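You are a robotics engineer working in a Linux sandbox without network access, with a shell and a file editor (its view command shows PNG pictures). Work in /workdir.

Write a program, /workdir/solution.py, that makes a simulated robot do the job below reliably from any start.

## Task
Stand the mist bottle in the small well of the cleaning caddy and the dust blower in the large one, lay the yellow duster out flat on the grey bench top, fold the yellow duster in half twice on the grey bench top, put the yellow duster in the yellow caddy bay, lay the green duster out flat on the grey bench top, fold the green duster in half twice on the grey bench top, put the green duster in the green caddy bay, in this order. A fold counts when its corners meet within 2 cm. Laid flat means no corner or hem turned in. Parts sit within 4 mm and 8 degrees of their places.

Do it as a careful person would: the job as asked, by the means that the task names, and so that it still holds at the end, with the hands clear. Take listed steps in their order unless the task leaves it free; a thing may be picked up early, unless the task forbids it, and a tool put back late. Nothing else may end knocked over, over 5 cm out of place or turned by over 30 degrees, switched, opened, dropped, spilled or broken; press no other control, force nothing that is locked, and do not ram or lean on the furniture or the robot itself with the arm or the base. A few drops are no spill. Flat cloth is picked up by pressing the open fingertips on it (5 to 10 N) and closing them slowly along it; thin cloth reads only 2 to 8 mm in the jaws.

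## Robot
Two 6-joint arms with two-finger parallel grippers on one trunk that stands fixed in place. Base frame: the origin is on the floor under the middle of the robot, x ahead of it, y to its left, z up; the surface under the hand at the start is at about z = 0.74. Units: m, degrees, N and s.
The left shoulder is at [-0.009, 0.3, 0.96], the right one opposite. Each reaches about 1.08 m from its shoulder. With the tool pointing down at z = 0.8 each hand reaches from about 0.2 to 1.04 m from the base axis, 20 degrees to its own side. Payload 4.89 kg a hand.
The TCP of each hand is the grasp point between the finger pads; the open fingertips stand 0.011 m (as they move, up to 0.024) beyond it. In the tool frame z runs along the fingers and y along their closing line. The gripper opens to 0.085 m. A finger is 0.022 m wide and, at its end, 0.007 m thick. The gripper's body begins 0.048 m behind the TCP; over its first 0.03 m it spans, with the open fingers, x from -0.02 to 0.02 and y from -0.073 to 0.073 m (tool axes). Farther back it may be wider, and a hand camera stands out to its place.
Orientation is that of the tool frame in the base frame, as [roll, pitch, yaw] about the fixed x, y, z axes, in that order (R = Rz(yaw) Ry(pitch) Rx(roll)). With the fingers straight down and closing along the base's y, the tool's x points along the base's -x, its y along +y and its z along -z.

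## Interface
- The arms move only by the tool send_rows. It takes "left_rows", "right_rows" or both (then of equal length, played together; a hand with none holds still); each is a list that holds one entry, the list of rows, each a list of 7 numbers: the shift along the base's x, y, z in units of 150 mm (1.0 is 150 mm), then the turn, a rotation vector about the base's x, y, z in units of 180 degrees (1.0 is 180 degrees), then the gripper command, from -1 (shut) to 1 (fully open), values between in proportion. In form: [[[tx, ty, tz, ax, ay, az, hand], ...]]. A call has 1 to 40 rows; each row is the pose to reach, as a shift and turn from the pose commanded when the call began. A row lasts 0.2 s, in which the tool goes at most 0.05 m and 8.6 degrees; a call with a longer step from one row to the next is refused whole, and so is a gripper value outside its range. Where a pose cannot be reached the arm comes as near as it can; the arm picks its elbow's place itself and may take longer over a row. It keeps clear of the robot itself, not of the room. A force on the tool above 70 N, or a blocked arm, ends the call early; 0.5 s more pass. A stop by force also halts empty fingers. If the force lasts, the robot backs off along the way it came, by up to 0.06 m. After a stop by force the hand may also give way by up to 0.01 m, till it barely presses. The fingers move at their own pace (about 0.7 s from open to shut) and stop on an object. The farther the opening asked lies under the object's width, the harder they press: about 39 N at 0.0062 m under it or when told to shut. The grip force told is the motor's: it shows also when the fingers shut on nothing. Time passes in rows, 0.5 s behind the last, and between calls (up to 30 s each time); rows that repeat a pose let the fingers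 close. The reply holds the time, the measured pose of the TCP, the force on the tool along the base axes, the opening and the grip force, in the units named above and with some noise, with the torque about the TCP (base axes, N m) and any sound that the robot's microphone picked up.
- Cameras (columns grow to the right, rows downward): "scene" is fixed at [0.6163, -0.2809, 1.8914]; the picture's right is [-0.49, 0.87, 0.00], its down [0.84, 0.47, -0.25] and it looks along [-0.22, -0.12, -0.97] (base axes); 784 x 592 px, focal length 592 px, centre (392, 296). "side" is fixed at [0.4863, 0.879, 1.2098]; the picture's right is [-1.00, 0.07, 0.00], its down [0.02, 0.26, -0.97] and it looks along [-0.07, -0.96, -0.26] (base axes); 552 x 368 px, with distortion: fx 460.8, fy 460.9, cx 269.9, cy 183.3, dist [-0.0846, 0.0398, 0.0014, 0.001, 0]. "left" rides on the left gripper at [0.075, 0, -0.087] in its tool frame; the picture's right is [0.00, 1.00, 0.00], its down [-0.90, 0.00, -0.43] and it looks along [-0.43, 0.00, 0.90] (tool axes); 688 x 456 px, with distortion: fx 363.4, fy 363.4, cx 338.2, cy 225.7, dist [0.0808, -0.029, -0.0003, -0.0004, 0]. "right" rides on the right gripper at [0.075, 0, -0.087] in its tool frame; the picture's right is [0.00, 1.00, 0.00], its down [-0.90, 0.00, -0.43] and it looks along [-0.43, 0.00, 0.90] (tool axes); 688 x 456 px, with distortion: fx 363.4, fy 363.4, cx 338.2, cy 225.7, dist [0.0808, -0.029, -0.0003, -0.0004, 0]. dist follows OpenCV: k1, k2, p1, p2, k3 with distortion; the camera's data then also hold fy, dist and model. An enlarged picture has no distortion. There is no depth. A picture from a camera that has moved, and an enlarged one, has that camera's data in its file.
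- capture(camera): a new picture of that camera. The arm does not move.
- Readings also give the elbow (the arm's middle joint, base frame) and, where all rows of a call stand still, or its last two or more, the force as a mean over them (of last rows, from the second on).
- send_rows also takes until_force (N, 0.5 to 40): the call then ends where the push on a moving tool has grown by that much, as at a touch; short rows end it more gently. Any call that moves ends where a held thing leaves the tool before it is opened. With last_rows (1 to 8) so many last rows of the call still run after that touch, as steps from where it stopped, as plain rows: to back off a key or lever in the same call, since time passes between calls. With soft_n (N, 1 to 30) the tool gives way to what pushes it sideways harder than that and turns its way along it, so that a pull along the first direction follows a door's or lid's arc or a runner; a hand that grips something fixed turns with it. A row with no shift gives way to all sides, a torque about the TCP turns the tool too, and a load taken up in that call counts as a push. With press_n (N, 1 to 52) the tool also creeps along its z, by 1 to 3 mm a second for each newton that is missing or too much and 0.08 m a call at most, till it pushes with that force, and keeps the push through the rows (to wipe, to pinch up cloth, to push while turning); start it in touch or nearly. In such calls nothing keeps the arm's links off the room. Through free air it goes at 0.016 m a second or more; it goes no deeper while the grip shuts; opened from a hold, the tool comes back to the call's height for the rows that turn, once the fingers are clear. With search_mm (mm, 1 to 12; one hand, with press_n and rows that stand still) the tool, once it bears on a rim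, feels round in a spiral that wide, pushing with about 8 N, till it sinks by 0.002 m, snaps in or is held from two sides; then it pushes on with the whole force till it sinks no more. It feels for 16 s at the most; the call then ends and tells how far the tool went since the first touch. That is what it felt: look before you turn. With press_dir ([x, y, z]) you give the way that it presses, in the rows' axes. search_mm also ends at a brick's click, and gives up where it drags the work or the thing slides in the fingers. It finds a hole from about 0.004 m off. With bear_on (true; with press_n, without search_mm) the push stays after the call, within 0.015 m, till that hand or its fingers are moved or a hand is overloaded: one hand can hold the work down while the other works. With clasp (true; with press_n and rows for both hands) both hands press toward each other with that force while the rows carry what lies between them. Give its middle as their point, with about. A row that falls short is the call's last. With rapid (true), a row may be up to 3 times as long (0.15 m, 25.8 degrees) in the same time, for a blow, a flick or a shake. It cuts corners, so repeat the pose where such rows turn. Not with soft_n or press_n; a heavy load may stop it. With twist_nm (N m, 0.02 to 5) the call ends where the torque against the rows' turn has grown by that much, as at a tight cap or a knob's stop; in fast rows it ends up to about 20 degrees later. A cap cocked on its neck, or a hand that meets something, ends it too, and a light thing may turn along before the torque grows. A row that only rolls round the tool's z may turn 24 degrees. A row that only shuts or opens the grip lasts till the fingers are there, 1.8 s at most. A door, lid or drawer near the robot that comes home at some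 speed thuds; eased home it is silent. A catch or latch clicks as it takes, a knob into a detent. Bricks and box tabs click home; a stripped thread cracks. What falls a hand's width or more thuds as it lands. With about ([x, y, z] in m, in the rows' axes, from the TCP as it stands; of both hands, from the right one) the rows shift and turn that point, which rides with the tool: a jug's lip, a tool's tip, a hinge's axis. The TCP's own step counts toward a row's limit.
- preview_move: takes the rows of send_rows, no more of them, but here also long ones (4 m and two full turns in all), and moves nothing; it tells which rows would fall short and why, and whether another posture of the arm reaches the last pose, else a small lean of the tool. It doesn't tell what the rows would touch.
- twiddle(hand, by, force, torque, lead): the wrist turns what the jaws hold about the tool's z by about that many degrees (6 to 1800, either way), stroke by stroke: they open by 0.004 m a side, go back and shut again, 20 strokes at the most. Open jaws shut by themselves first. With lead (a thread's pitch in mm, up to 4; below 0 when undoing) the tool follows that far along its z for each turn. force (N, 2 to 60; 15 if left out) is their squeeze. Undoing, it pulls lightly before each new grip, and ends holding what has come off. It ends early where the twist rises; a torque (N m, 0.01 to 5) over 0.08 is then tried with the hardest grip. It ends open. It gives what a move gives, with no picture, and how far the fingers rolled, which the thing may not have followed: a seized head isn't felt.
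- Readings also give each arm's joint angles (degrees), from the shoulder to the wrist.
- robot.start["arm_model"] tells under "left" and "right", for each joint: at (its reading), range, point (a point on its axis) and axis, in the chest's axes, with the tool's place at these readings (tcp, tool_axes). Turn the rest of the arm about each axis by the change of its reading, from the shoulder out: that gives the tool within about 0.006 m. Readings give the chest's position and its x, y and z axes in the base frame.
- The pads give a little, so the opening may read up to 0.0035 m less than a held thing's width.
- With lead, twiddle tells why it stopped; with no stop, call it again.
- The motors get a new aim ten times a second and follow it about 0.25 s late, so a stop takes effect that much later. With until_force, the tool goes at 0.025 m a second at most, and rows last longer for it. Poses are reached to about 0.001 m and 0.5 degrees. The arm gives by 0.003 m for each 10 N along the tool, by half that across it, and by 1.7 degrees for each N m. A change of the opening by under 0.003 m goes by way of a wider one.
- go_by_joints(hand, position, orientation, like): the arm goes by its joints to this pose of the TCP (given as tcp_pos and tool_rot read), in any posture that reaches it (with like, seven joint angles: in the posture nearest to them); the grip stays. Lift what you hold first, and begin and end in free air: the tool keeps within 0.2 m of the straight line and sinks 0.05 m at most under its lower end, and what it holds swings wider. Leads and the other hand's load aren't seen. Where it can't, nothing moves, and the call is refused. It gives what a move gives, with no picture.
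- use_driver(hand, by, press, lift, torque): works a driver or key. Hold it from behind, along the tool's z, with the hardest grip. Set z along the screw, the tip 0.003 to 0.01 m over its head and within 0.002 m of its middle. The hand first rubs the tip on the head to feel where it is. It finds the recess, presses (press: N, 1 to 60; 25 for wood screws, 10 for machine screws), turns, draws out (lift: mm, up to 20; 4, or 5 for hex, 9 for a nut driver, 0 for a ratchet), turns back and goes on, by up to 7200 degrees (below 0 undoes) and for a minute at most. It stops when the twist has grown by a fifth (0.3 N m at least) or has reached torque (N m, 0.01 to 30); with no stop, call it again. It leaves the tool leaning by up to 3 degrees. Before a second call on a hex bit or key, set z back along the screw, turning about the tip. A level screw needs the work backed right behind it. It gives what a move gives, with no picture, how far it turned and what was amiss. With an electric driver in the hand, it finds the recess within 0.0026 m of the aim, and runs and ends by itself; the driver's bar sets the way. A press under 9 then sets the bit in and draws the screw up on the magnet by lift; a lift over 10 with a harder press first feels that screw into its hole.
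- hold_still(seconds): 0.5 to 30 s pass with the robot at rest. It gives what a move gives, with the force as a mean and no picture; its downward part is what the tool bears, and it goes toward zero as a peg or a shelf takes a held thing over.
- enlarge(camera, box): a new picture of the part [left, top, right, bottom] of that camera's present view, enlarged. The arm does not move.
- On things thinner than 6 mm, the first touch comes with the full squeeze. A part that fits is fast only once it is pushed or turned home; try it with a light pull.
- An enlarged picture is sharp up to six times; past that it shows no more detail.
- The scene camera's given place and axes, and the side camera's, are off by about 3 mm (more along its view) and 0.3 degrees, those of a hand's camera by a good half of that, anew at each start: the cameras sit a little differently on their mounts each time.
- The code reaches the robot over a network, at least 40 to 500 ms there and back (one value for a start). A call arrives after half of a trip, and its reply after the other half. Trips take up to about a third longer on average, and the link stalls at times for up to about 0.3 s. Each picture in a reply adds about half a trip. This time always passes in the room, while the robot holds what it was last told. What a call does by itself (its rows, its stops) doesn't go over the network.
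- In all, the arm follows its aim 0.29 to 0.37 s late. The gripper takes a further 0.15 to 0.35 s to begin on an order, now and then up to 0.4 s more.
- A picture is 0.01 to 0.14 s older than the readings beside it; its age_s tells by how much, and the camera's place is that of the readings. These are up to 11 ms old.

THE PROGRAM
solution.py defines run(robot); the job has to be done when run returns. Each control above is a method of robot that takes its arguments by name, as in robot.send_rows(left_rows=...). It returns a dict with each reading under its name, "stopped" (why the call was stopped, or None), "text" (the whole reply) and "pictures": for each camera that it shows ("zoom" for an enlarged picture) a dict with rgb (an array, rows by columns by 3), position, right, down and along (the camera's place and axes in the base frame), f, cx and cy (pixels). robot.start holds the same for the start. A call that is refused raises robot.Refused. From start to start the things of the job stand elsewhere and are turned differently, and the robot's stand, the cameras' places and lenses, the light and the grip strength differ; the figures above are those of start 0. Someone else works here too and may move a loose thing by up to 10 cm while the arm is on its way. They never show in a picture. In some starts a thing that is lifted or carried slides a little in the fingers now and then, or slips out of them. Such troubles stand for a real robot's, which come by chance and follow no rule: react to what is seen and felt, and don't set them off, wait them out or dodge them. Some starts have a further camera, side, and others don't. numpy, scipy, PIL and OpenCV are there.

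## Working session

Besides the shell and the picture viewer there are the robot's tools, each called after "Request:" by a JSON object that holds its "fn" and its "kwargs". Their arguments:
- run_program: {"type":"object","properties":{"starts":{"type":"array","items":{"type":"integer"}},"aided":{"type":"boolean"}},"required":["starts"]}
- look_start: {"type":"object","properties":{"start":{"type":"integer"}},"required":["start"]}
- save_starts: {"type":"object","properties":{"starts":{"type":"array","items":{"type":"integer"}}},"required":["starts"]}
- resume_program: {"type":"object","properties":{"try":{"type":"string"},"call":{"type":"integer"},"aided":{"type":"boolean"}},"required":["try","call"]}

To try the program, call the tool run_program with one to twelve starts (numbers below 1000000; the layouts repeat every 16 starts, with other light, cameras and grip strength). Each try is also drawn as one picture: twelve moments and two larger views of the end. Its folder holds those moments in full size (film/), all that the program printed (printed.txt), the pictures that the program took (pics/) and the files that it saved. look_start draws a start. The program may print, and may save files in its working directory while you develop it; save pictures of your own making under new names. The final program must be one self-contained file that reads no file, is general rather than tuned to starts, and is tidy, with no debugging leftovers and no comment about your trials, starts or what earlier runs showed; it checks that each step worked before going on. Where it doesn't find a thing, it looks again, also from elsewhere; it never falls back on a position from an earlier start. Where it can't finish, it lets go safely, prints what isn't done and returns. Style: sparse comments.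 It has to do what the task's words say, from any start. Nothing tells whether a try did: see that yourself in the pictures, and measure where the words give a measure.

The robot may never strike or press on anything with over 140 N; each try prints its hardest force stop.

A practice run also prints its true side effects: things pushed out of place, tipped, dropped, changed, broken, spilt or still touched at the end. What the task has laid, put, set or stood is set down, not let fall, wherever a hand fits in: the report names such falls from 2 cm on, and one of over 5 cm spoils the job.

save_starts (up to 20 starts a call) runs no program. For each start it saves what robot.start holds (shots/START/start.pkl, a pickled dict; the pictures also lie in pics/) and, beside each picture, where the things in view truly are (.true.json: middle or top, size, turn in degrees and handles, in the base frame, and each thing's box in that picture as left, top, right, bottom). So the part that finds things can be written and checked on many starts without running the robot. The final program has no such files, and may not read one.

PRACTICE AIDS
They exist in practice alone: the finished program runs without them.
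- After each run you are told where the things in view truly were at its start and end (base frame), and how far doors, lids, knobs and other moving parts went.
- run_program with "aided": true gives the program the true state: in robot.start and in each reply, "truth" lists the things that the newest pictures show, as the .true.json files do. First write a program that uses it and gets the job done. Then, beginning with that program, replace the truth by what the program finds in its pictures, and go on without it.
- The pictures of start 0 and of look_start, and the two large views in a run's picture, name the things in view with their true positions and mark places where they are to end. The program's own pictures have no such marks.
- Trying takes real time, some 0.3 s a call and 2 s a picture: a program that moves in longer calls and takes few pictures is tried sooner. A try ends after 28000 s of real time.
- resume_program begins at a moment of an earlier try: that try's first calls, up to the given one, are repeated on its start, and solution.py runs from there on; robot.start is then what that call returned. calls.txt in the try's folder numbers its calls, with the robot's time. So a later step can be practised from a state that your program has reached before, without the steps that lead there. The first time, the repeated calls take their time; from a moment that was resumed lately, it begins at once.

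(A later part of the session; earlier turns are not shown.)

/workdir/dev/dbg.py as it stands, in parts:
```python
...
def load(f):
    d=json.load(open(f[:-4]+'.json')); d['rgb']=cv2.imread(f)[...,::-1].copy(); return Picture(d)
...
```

```bash
cd /workdir; cat dev/dbg.py dev/fake.py dev/story.py dev/pick.py; ls runs | tail -30
```

```text
import sys,os,re,time,json,pickle
sys.path.insert(0,'/workdir/dev')
from lib import *
import lib
_f=None; T0=time.time(); CALLS=[0]; NOW=[0.0]
def start_no():
    m=re.search(r'start(\d+)',os.getcwd()); return int(m.group(1)) if m else 0
def fmt(x):
    if isinstance(x,np.ndarray): return np.array2string(x,precision=3,suppress_small=True,separator=',').replace(' ','').replace('\n','')
    if isinstance(x,(float,np.floating)): return f'{x:.4g}'
    if isinstance(x,(list,tuple)): return '('+' '.join(map(fmt,x))+')'
    if isinstance(x,dict): return '{'+' '.join(f'{k}:{fmt(v)}' for k,v in x.items())+'}'
    return str(x)
def log(*a):
    global _f
    if _f is None: _f=open('log.txt','a')
    print(f'[{NOW[0]:.0f}|{time.time()-T0:.0f}|c{CALLS[0]}]',*map(fmt,a),file=_f,flush=True)
KNOWN=('time_s','left_','right_','chest','left joints allow','right joints allow')
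TRUTH=[None]
def note(self,r):
    CALLS[0]+=1
    if 'truth' in r: TRUTH[0]=r['truth']
    if 'left_tcp_pos' in r:
        self.now=r; NOW[0]=r['time_s']
        for l in r['text'].split('\n'):
            if not l.startswith(KNOWN) and 'as much as was asked' not in l and l.strip(): log('   note:',l[:200])
    return r
lib.Arms.note=note
def thing(name,truth=None):
    return next((t for t in (truth or TRUTH[0] or []) if t['name']==name),None)
def state(a,h):
    r=a.now; return f"{h} {r[h+'_tcp_pos']} {r[h+'_tool_rot']} F{r.get(h+'_mean force',r[h+'_force'])} w={r[h+'_grip_width']} ff={r[h+'_finger_force']}"
def save(name,rgb): cv2.imwrite(name,rgb[...,::-1])
def load(f):
    d=json.load(open(f[:-4]+'.json')); d['rgb']=cv2.imread(f)[...,::-1].copy(); return Picture(d)
def draw(r,marks=(),top=0.03,ticks=True):
    col=cv2.applyColorMap(np.clip(r.height/top*255,0,255).astype(np.uint8),cv2.COLORMAP_TURBO)[...,::-1].copy()
    col[~r.sure]=col[~r.sure]//2; col[~r.mask]=0
    im=r.rgb.copy(); g=r.grid
    if ticks:
        for x in np.arange(0,1.2,0.05):
            for y in np.arange(-1,1,0.05):
                u=g.cell(vec(x,y)).astype(int); cv2.circle(im,tuple(map(int,u)),1,(255,0,0),-1)
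                if abs(x)<1e-6: cv2.putText(im,f'{y:.2f}',(int(u[0])-14,12),0,0.35,(255,0,0))
                if abs(y)<1e-6: cv2.putText(im,f'{x:.2f}',(2,int(u[1])+4),0,0.35,(255,0,0))
    for m in marks:
        if m[0]=='o': cv2.circle(im,tuple(map(int,g.cell(m[1]))),5,m[2],1)
        if m[0]=='l': cv2.line(im,tuple(map(int,g.cell(m[1]))),tuple(map(int,g.cell(m[2]))),m[3],2)
        if m[0]=='t': cv2.putText(im,m[2],tuple(map(int,g.cell(m[1]))),0,0.7,(0,0,255),2)
        if m[0]=='T': cv2.putText(im,m[2],tuple(map(int,g.cell(m[1]))),0,0.9,(0,0,255),2)
    return np.hstack([im,col])

def guarded(f):
    def run(robot):
        try: f(robot)
        except Exception:
            import traceback
            log('CRASH',traceback.format_exc())
            if os.environ.get('FAKE'): raise
            print('crash, see log')
    return run

def peeker(robot,a):
    n=[0]
    def peek(points=None):
        cam='side' if 'side' in robot.start['pictures'] else 'scene'
        pic=Picture(robot.start['pictures'][cam]); c=at(a.pos('right')+vec(0,0.04,0),0.84) if points is None else points
        uv=pic.project(c); H,W=pic.rgb.shape[:2]; w=0.22*pic.f[0]/norm(c-pic.pos); h=w*H/W
        m=np.clip(uv,[w,h],[W-w,H-h]); box=[int(x) for x in (m[0]-w,m[1]-h,m[0]+w,m[1]+h)]
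        n[0]+=1; save(f'P{n[0]:02d}.png',a.note(robot.enlarge(camera=cam,box=box))['pictures']['zoom']['rgb'])
    return peek
"""Kinematic stand-in for smoke tests: python3 dev/fake.py layout"""
import sys,os,pickle,json,glob,runpy,copy
sys.path.insert(0,'/workdir/dev'); os.environ['FAKE']='1'
from lib import *
L=int(sys.argv[1]); d=f'/tmp/fake/000_start{L}'; os.system(f'rm -rf {d}; mkdir -p {d}'); os.chdir(d)
class Refused(Exception): pass
class Fake:
    Refused=Refused
    def __init__(s):
        s.start=pickle.load(open(f'/workdir/shots/{L%16}/start.pkl','rb')); T={}
        for f in glob.glob(f'/workdir/shots/{L%16}/pics/*.true.json'):
            for t in json.load(open(f))['things']: T[t['name']]=t
        s.start['truth']=list(T.values()); s.cx=T['grey bench top']['top'][0]; s.mid=min(0,T['grey bench top']['top'][1]+0.23)
        s.p={h:np.array(s.start[h+'_tcp_pos']) for h in SIDE}; s.R={h:Rot.from_euler('xyz',s.start[h+'_tool_rot'],degrees=True).as_matrix() for h in SIDE}
        s.start['pictures']={k:v for k,v in s.start['pictures'].items()}
        s.w={h:0.085 for h in SIDE}; s.t=0; s.k=0; s.rng=np.random.default_rng(L)
        s.tex=blur(s.rng.normal(size=(1500,1500)).astype(np.float32),1.2)*0.15+1; s.tex=np.maximum(s.tex,0.5)
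    def reply(s,**kw):
        r={'stopped':None,'text':'','time_s':s.t,'pictures':{}}
        for h in SIDE:
            r.update({h+'_tcp_pos':s.p[h].round(4).tolist(),h+'_tool_rot':Rot.from_matrix(s.R[h]).as_euler('xyz',degrees=True).round(1).tolist(),h+'_force':[0,0,0],h+'_moment':[0,0,0],h+'_grip_width':max(s.w[h],0.0034),h+'_finger_force':40*(s.w[h]<0.003)})
        return {**r,**kw}
    def send_rows(s,left_rows=None,right_rows=None,**kw):
        json.dumps([left_rows,right_rows,kw]); n=set()
        for h,rows in (('left',left_rows),('right',right_rows)):
            if not rows: continue
            rows=np.array(rows[0]); n.add(len(rows)); assert 1<=len(rows)<=40 and np.abs(rows[:,6]).max()<=1
            full=np.vstack([np.zeros(7),rows]); k=3 if kw.get('rapid') else 1
            assert np.linalg.norm(np.diff(full[:,:3],axis=0),axis=1).max()*0.15<=0.0501*k,'step'
            rs=Rot.from_rotvec(full[:,3:6]*np.pi); assert np.degrees((rs[1:]*rs[:-1].inv()).magnitude()).max()<=8.61*k,'turn'
            if kw.get('until_force'): rows=rows[:max(1,len(rows)//6)]
            for r in rows:
                p=s.p[h]+r[:3]*0.15; R=Rot.from_rotvec(r[3:6]*np.pi).as_matrix()@s.R[h]; sp,ro=stretch(h,p,R)
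                if sp>0.82 or abs(ro)>175: print('  far',h,p.round(3),round(sp,3),round(ro)); break
            r=rows[-1]; s.p[h]=s.p[h]+r[:3]*0.15; s.R[h]=Rot.from_rotvec(r[3:6]*np.pi).as_matrix()@s.R[h]; s.w[h]=(r[6]+1)*0.0425
        assert len(n)==1; s.t+=0.7+0.2*n.pop()
        g=gap(*[body(h,s.p[h],s.R[h],s.w[h]) for h in SIDE])
        if g<0: print('  arms close',g,s.p)
        if kw.get('press_n'): s.k+=1
        return s.reply()
    def hold_still(s,seconds): s.t+=seconds; return s.reply()
    def pic(s,c,box=None):
        if c not in SIDE: return s.start['pictures'][c]
        R=s.R[c]; d=dict(position=s.p[c]+R@vec(.075,0,-.087),right=R@vec(0,1,0),down=R@unit(vec(-.9,0,-.43)),along=R@unit(vec(-.43,0,.9)),f=363.4,cx=338.2,cy=225.7,rgb=None)
        if box:
            k=688/(box[2]-box[0]); d.update(f=363.4*k,cx=(338.2-box[0])*k,cy=(225.7-box[1])*k)
        uv=np.stack(np.meshgrid(np.arange(688.),np.arange(456.)),-1); P=Picture(d).onto(uv,0.743)
        rng=np.random.default_rng(L*100+s.k); q=np.array([[-1,-1],[1,-1],[1,1],[-1,1]])*0.145
        q=q*(1-rng.random((4,1))*rng.choice([0.03,0.15,0.3,0.7]))+vec(s.cx+0.21,-0.02)
        log=open('log.txt').read() if os.path.exists('log.txt') else ''; log=log[log.rfind('STEP'):]; green=log.startswith('STEP green')
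        if log.count('tilt ')==1: q=np.array([[-1,-.52],[1,-.52],[1,.52],[-1,.52]])@turn(UP,-19)[:2,:2]*0.145+vec(s.cx+0.2,s.mid)
        if log.count('tilt ')>=2: q=np.array([[-1,-1],[1,-1],[1,1],[-1,1]])*0.075+vec(s.cx+0.145,s.mid)
        if 'trail' not in log: q=np.array([way(x)[:2] for x in range(0,360,30)])*0.08+next(t['centre'][:2] for t in s.start['truth'] if t['name']==('green' if green else 'yellow')+' duster')
        if 'STOW' in log: q=np.array([[-1,-1],[1,-1],[1,1],[-1,1]])*0.07+eval(log[log.index('STOW')+5:].split()[0])[:2]
        cell=lambda p:(np.asarray(p)[...,:2]+vec(0,1))*750
        m=np.zeros((1500,1500),np.uint8); cv2.fillPoly(m,[cell(q).astype(np.int32)],1)
        u=cell(P).astype(np.float32); T=cv2.remap(s.tex*m,u[...,0],u[...,1],1)[...,None]
        d['rgb']=np.clip(np.where(T>0.4,T*(vec(60,150,80) if green else vec(190,160,40)),150),0,255).astype(np.uint8); return d
    def capture(s,camera): return s.reply(pictures={camera:s.pic(camera)})
    def enlarge(s,camera,box): json.dumps(box); return s.reply(pictures={'zoom':s.pic(camera,box)})
f=Fake(); runpy.run_path('/workdir/solution.py')['run'](f); print('ok',L,round(f.t))
import sys,glob,re
run=sys.argv[1]
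for d in sorted(glob.glob(f'/workdir/runs/{run}_start*'),key=lambda d:int(re.findall(r'\d+',d)[-1])):
    if len(sys.argv)>2 and d.split('start')[-1] not in sys.argv[2].split(','): continue
    out=[]
    for l in open(d+'/log.txt'):
        w=l.split()
        if len(w)<2 or l[0]!='[': continue
        last=w[0]
        if w[1]=='look': out.append(f"[{w[2][1:]}:{float(w[5]):.2f}]")
        elif w[1]=='taut': out.append(f"{float(w[2])*100:.0f}{'+' if w[8]=='True' else '-'}")
        elif w[1]=='kind' and w[2]!='A': out[-1]+=w[2]
        elif w[1]=='drawn': out.append('d')
        elif w[1] in('brush','bare','FLIP','STOW'): out.append(w[1])
        elif w[1]=='CURE': out.append(f'cure{w[2]}{float(w[4]):.0f}')
        elif w[1]=='TRY': out.append(f'v{w[2]}:{float(w[4])*1000:.1f}')
        elif w[1]=='CATCH': out.append(f'C{float(w[2])*1000:.1f}')
        elif w[1]=='MISHAP': out.append('M('+' '.join(w[2:7])[:22]+')')
        elif w[1] in('tilt','TRIAL','AGAIN','TIGHT','CRASH','cannot','trail','FOLD','STEP'): out.append(w[1]+(w[2] if w[1] in('tilt','STEP','FOLD') else ''))
    print(d.split('start')[-1],last,' '.join(out).replace('trail','T'))
import sys,cv2,numpy as np
# pick.py run cols width start:L ...   (picture over height map, cropped to the cloth)
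run,cols,w=sys.argv[1],int(sys.argv[2]),int(sys.argv[3]); ims=[]; both='rgb' not in sys.argv
for x in sys.argv[4:]:
    if ':' not in x: continue
    s,ls=x.split(':')
    for l in ls.split(','):
        im=cv2.imread(f'/workdir/runs/{run}_start{s}/L{int(l):02d}.png'); W=im.shape[1]//2
        ys,xs=np.nonzero(im[:,W:].max(2)); m=(int((xs.min()+xs.max())/2),int((ys.min()+ys.max())/2)); n=int(max(np.ptp(xs),np.ptp(ys)))+40
        a,b=[cv2.resize(cv2.getRectSubPix(np.ascontiguousarray(x),(n,n),m),(w,w),interpolation=cv2.INTER_AREA) for x in (im[:,:W],im[:,W:])]
        cv2.putText(a,f'{s}:{l}',(4,w-5),0,0.5,(255,255,255),1); ims.append(np.vstack([a,b]) if both else a)
ims+=[ims[0]*0]*(-len(ims)%cols)
cv2.imwrite('/tmp/m.png',np.vstack([np.hstack(ims[i:i+cols]) for i in range(0,len(ims),cols)]))
018_start84
018_start92
018_start93
018_start96
018_start98
018_start99
019_start112
019_start114
019_start115
019_start116
019_start124
019_start125
019_start126
019_start128
019_start130
019_start131
019_start140
019_start141
020_start144
020_start145
020_start146
020_start147
020_start148
020_start149
020_start150
020_start151
020_start152
020_start156
020_start157
020_start158
```

```bash
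cd /workdir; ls runs/016_start3 runs/016_start3/pics | head -60; ls shots/3 shots/3/pics; python3 - <<'E'
import json
d=json.load(open('/workdir/shots/3/pics/000_scene.true.json'))
for t in d['things']: print(t)
print([k for k in d])
E
```

```text
runs/016_start3:
C.pkl
C.png
S_left.pkl
S_left.png
S_right.pkl
S_right.png
W0.pkl
W0.png
W1.pkl
W1.png
bl0.pkl
bl0.png
bl1.pkl
bl1.png
bo0.pkl
bo0.png
bo1.pkl
bo1.png
calls.txt
film
film.png
log.txt
pics
printed.txt
solution.py

runs/016_start3/pics:
000_left.json
000_left.png
000_right.json
000_right.png
000_scene.json
000_scene.png
000_side.json
000_side.png
002_left.json
002_left.png
003_right.json
003_right.png
007_right.json
007_right.png
009_zoom.json
009_zoom.png
012_zoom.json
012_zoom.png
014_zoom.json
014_zoom.png
017_zoom.json
017_zoom.png
019_zoom.json
019_zoom.png
022_zoom.json
022_zoom.png
shots/3:
pics
start.pkl

shots/3/pics:
000_left.json
000_left.png
000_left.true.json
000_right.json
000_right.png
000_right.true.json
000_scene.json
000_scene.png
000_scene.true.json
000_side.json
000_side.png
000_side.true.json
{'name': 'mist bottle', 'centre': [0.415, 0.122, 0.758], 'size': [0.037, 0.037, 0.113], 'yaw': -88.0, 'tilt': 90, 'foot_top_z': [0.732, 0.784], 'box': [443, 118, 480, 138]}
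{'name': 'dust blower', 'centre': [0.696, -0.403, 0.799], 'size': [0.05, 0.05, 0.118], 'yaw': -126.0, 'tilt': 0, 'foot_top_z': [0.74, 0.858], 'box': [482, 316, 502, 335]}
{'name': 'yellow duster', 'centre': [0.513, -0.762, 0.765], 'corners': [[0.428, -0.803, 0.749], [0.524, -0.838, 0.763], [0.613, -0.773, 0.771], [0.48, -0.677, 0.765]], 'top_z': 0.822, 'box': [349, 390, 416, 458]}
{'name': 'grey bench top', 'top': [0.648, -0.277, 0.74], 'size': [1.385, 0.78], 'yaw': -90.0}
{'name': 'yellow caddy bay', 'top': [0.585, -0.242, 0.744], 'size': [0.188, 0.186], 'yaw': -90.0}
{'name': 'green duster', 'centre': [0.67, -0.733, 0.762], 'corners': [[0.53, -0.733, 0.771], [0.664, -0.799, 0.767], [0.736, -0.799, 0.761], [0.693, -0.645, 0.757]], 'top_z': 0.796, 'box': [395, 406, 469, 470]}
{'name': 'green caddy bay', 'top': [0.392, -0.242, 0.744], 'size': [0.188, 0.186], 'yaw': -90.0}
{'name': 'cleaning caddy', 'centre': [0.488, -0.205, 0.753], 'size': [0.27, 0.39, 0.026], 'yaw': -90.0, 'tilt': 0, 'foot_top_z': [0.74, 0.766], 'box': [366, 172, 525, 304]}
{'name': 'cloth tub', 'centre': [0.599, -0.74, 0.765], 'size': [0.2, 0.4, 0.05], 'yaw': -80.0, 'tilt': 0, 'foot_top_z': [0.74, 0.79], 'box': [336, 379, 496, 483]}
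{'name': 'teal t-shirt', 'centre': [0.607, 0.275, 0.774], 'corners': [[0.512, 0.254, 0.746], [0.639, 0.169, 0.75], [0.723, 0.234, 0.754], [0.602, 0.396, 0.757]], 'top_z': 0.843, 'box': [507, 91, 574, 142]}
['time_s', 'things']
```

```bash
cd /workdir; python3 - <<'E'
import pickle,cv2,numpy as np
rows=[]
for s in (3,12,15):
    ims=[]
    for n in ('S_left','S_right','C'):
        d,t=pickle.load(open(f'runs/016_start{s}/{n}.pkl','rb'))
        im=d['rgb'][...,::-1]; ims.append(cv2.resize(im,(620,411)))
    rows.append(np.hstack(ims))
cv2.imwrite('/tmp/m.png',np.vstack(rows))
E
```

```text
(no output)
```

View /tmp/m.png

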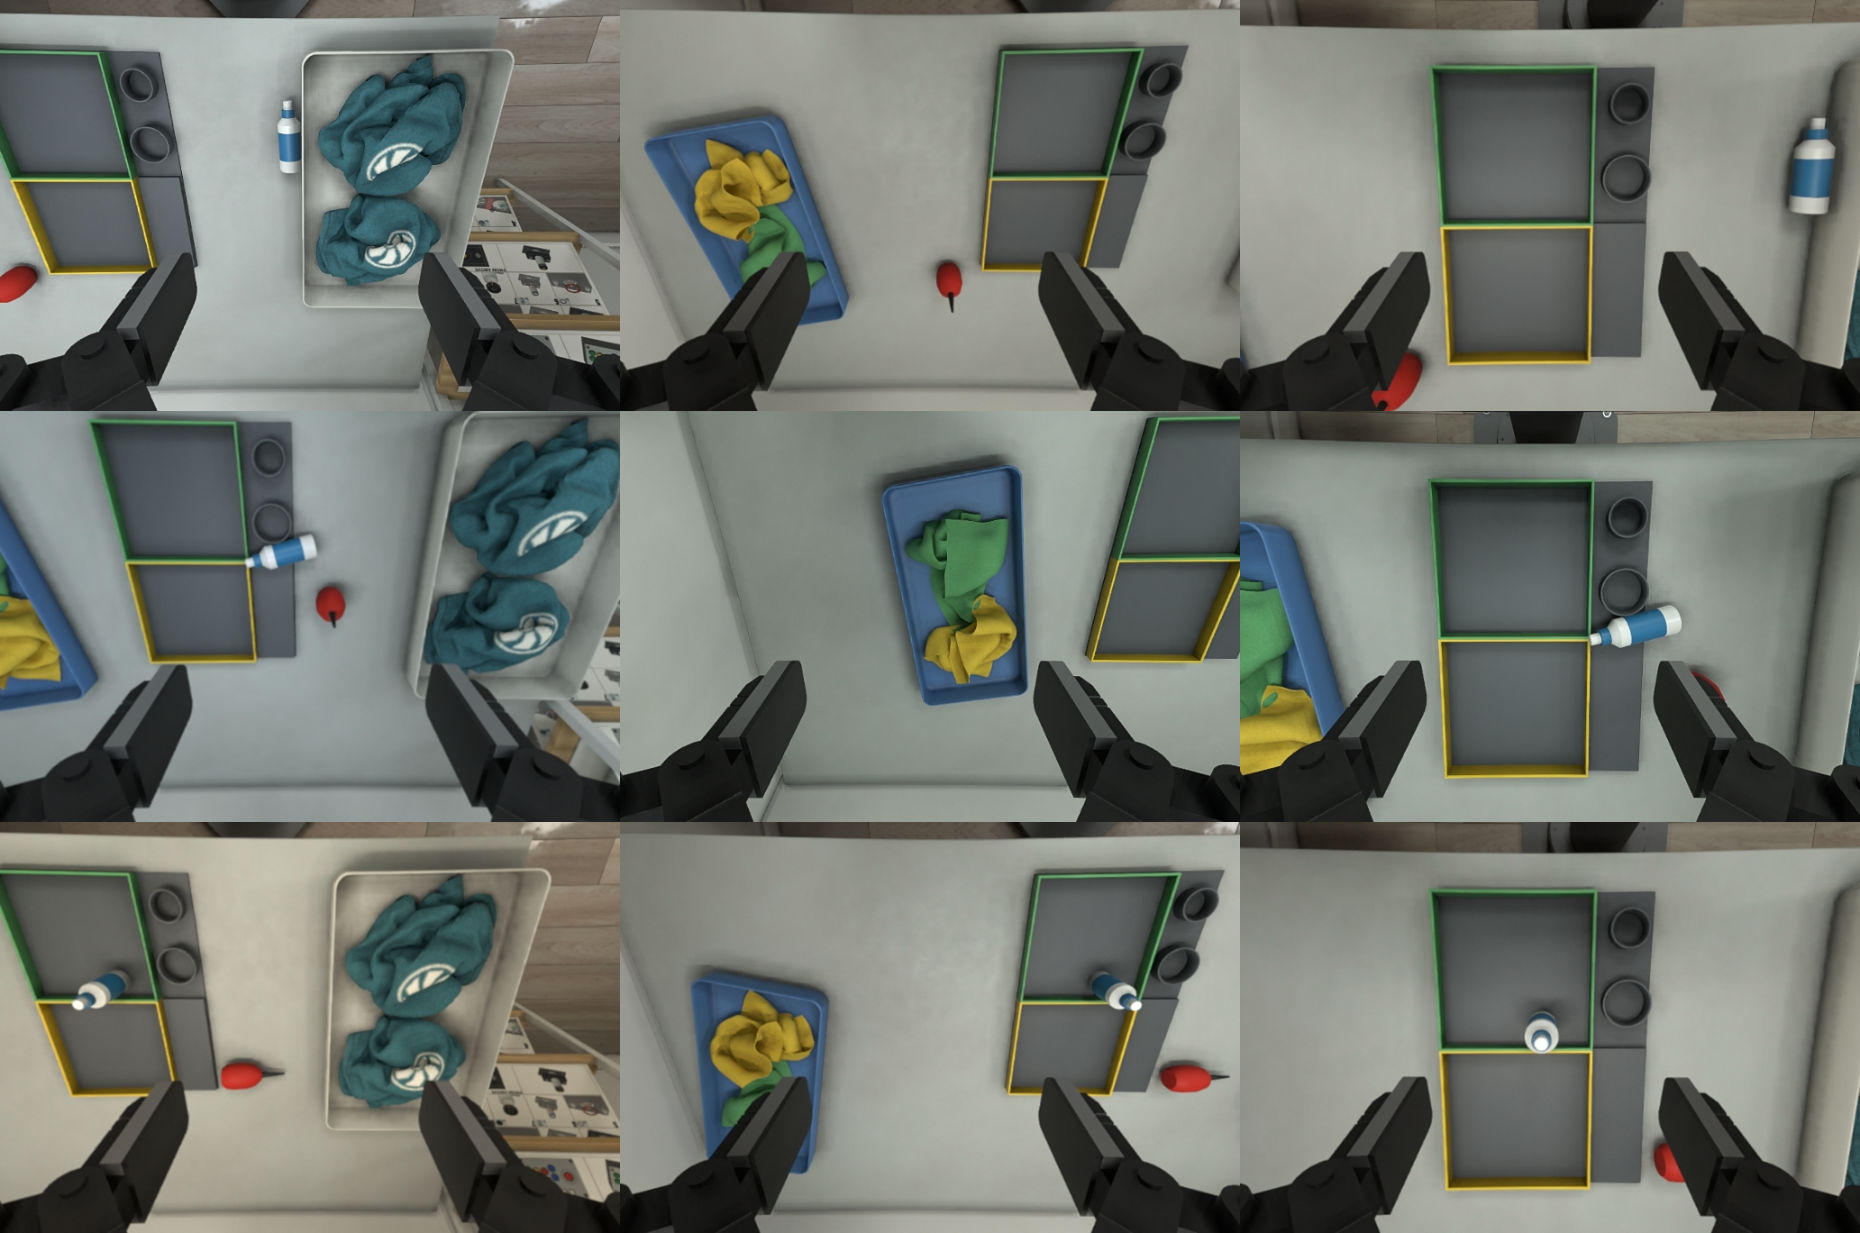

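```bash
cd /workdir; python3 - <<'E'
import pickle,cv2,numpy as np
rows=[]
for s in (3,4,5,10,12,15):
    ims=[]
    for n in ('bo0','bo1','bl0','bl1','W0'):
        d,t=pickle.load(open(f'runs/016_start{s}/{n}.pkl','rb'))
        im=d['rgb'][...,::-1]; ims.append(cv2.resize(im,(390,258)))
    rows.append(np.hstack(ims))
cv2.imwrite('/tmp/m.png',np.vstack(rows))
E
cat runs/016_start3/solution.py | head -50; python3 - <<'E'
import json,glob
for L in range(16):
    T={}
    for f in glob.glob(f'/workdir/shots/{L}/pics/*.true.json'):
        for t in json.load(open(f))['things']: T[t['name']]=t
    c=T['cleaning caddy']['centre']; b=T['grey bench top']['top']
    f=lambda n:(T[n]['centre'],T[n]['yaw'],T[n]['tilt']) if n in T else None
    print(L,b[:2],'bottle',f('mist bottle'),'blower',f('dust blower'),'tub',f('cloth tub'))
E
```

```text
import sys; sys.path.insert(0,'/workdir/dev')
from cloth import *
def shot(a,h,name,points=None):
    p=a.see(h) if points is None else a.zoom(h,points)
    pickle.dump((p.data,TRUTH[0]),open(name+'.pkl','wb')); save(name+'.png',p.rgb)
def aim(h,target,dist,yaw,pitch):
    R=down(yaw,pitch-25.5); along=R@unit(vec(-.43,0,.9))
    return target-along*dist-R@vec(.075,0,-.087),R,1.0
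@guarded
def run(robot):
    a=Arms(robot); T={}
    import glob
    for f in glob.glob(f'/workdir/shots/{start_no() % 16}/pics/*.true.json'):
        for t in json.load(open(f))['things']: T[t['name']]=t
    a.move({'left':[(at(a.pos('left'),1.2),),(vec(.36,.15,1.2),down(),1.0)],'right':[(at(a.pos('right'),1.2),),(vec(.36,-.45,1.2),down(),1.0)]},hold=2)
    log(state(a,'left'),state(a,'right'),a.now['left_elbow'],a.now['right_elbow'])
    shot(a,'left','S_left'); shot(a,'right','S_right')
    a.move({'left':[(vec(.45,.4,1.15),down(),1.0)]})
    cx,cy,_=T['grey bench top']['top']
    box=lambda c,r:[c+vec(x,y,z)*r for x in(-1,1) for y in(-1,1) for z in(-1,1)]
    c=vec(cx-0.16,cy+0.072,0.76)
    a.move({'right':[aim('right',c-vec(0.03,0,0),0.42,0,10)]},hold=2); shot(a,'right','C')
    c=vec(cx-0.27,cy+0.17,0.76)
    a.move({'right':[aim('right',c,0.3,0,5)]},hold=2); shot(a,'right','W0',box(c,0.06))
    a.move({'right':[aim('right',c,0.36,70,45)]},hold=2); shot(a,'right','W1',box(c,0.06))
    for n in ('mist bottle','dust blower'):
        c=np.array(T[n]['centre'])
        for k,yaw in enumerate((-25,55)):
            p,R,g=aim('right',c,0.33,yaw,40)
            a.move({'right':[(at(a.pos('right'),1.03),),(at(p,1.03),R),(p,R,g)]},hold=2); shot(a,'right',n[5]+n[6]+str(k),box(c,0.05))
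0 [0.648, -0.227] bottle ([0.444, -0.123, 0.8], -54.0, 0) blower ([0.593, -0.365, 0.799], -172.0, 0) tub ([0.644, -0.78, 0.765], -99.0, 0)
1 [0.598, -0.177] bottle ([0.609, 0.066, 0.796], -149.0, 0) blower ([0.565, -0.307, 0.799], -22.0, 0) tub ([0.446, -0.666, 0.765], -80.0, 0)
2 [0.598, -0.177] bottle ([0.577, -0.19, 0.8], 116.0, 0) blower ([0.449, 0.076, 0.799], 167.0, 0) tub ([0.58, -0.46, 0.765], 77.0, 0)
3 [0.648, -0.277] bottle ([0.415, 0.122, 0.758], -88.0, 90) blower ([0.696, -0.403, 0.799], -126.0, 0) tub ([0.599, -0.74, 0.765], -80.0, 0)
4 [0.648, -0.227] bottle ([0.456, -0.312, 0.796], -171.0, 0) blower ([0.534, -0.043, 0.811], 86.0, 0) tub ([0.622, -0.724, 0.765], -103.0, 0)
5 [0.648, -0.227] bottle ([0.558, -0.309, 0.796], 147.0, 0) blower ([0.719, -0.031, 0.799], 134.0, 0) tub ([0.626, -0.785, 0.765], -100.0, 0)
6 [0.598, -0.077] bottle ([0.475, -0.026, 0.8], -90.0, 0) blower ([0.513, 0.097, 0.811], -49.0, 0) tub ([0.547, -0.618, 0.765], -94.0, 0)
7 [0.648, -0.227] bottle ([0.449, -0.263, 0.8], -133.0, 0) blower ([0.639, -0.169, 0.803], -139.0, 0) tub ([0.514, -0.698, 0.765], -107.0, 0)
8 [0.598, -0.177] bottle ([0.517, -0.134, 0.8], 155.0, 0) blower ([0.668, -0.021, 0.799], 45.0, 0) tub ([0.487, -0.536, 0.765], -101.0, 0)
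9 [0.648, -0.227] bottle ([0.433, -0.238, 0.8], -162.0, 0) blower ([0.545, -0.214, 0.803], 72.0, 0) tub ([0.558, -0.586, 0.765], 81.0, 0)
10 [0.598, -0.077] bottle ([0.432, -0.196, 0.796], -65.0, 0) blower ([0.66, 0.138, 0.799], -106.0, 0) tub ([0.454, -0.537, 0.765], -98.0, 0)
11 [0.598, -0.177] bottle ([0.6, 0.062, 0.796], 178.0, 0) blower ([0.528, 0.019, 0.811], 148.0, 0) tub ([0.431, -0.658, 0.765], -95.0, 0)
12 [0.598, -0.077] bottle ([0.425, 0.108, 0.766], -68.0, 82) blower ([0.509, 0.191, 0.799], 46.0, 0) tub ([0.508, -0.383, 0.765], 99.0, 0)
13 [0.648, -0.277] bottle ([0.449, -0.049, 0.796], 102.0, 0) blower ([0.649, -0.386, 0.799], -50.0, 0) tub ([0.563, -0.604, 0.765], 101.0, 0)
14 [0.648, -0.227] bottle ([0.604, -0.214, 0.8], -43.0, 0) blower ([0.656, -0.367, 0.799], -107.0, 0) tub ([0.484, -0.685, 0.765], -84.0, 0)
15 [0.648, -0.227] bottle ([0.458, -0.159, 0.8], -90.0, 0) blower ([0.64, 0.056, 0.76], -149.0, 97) tub None
```

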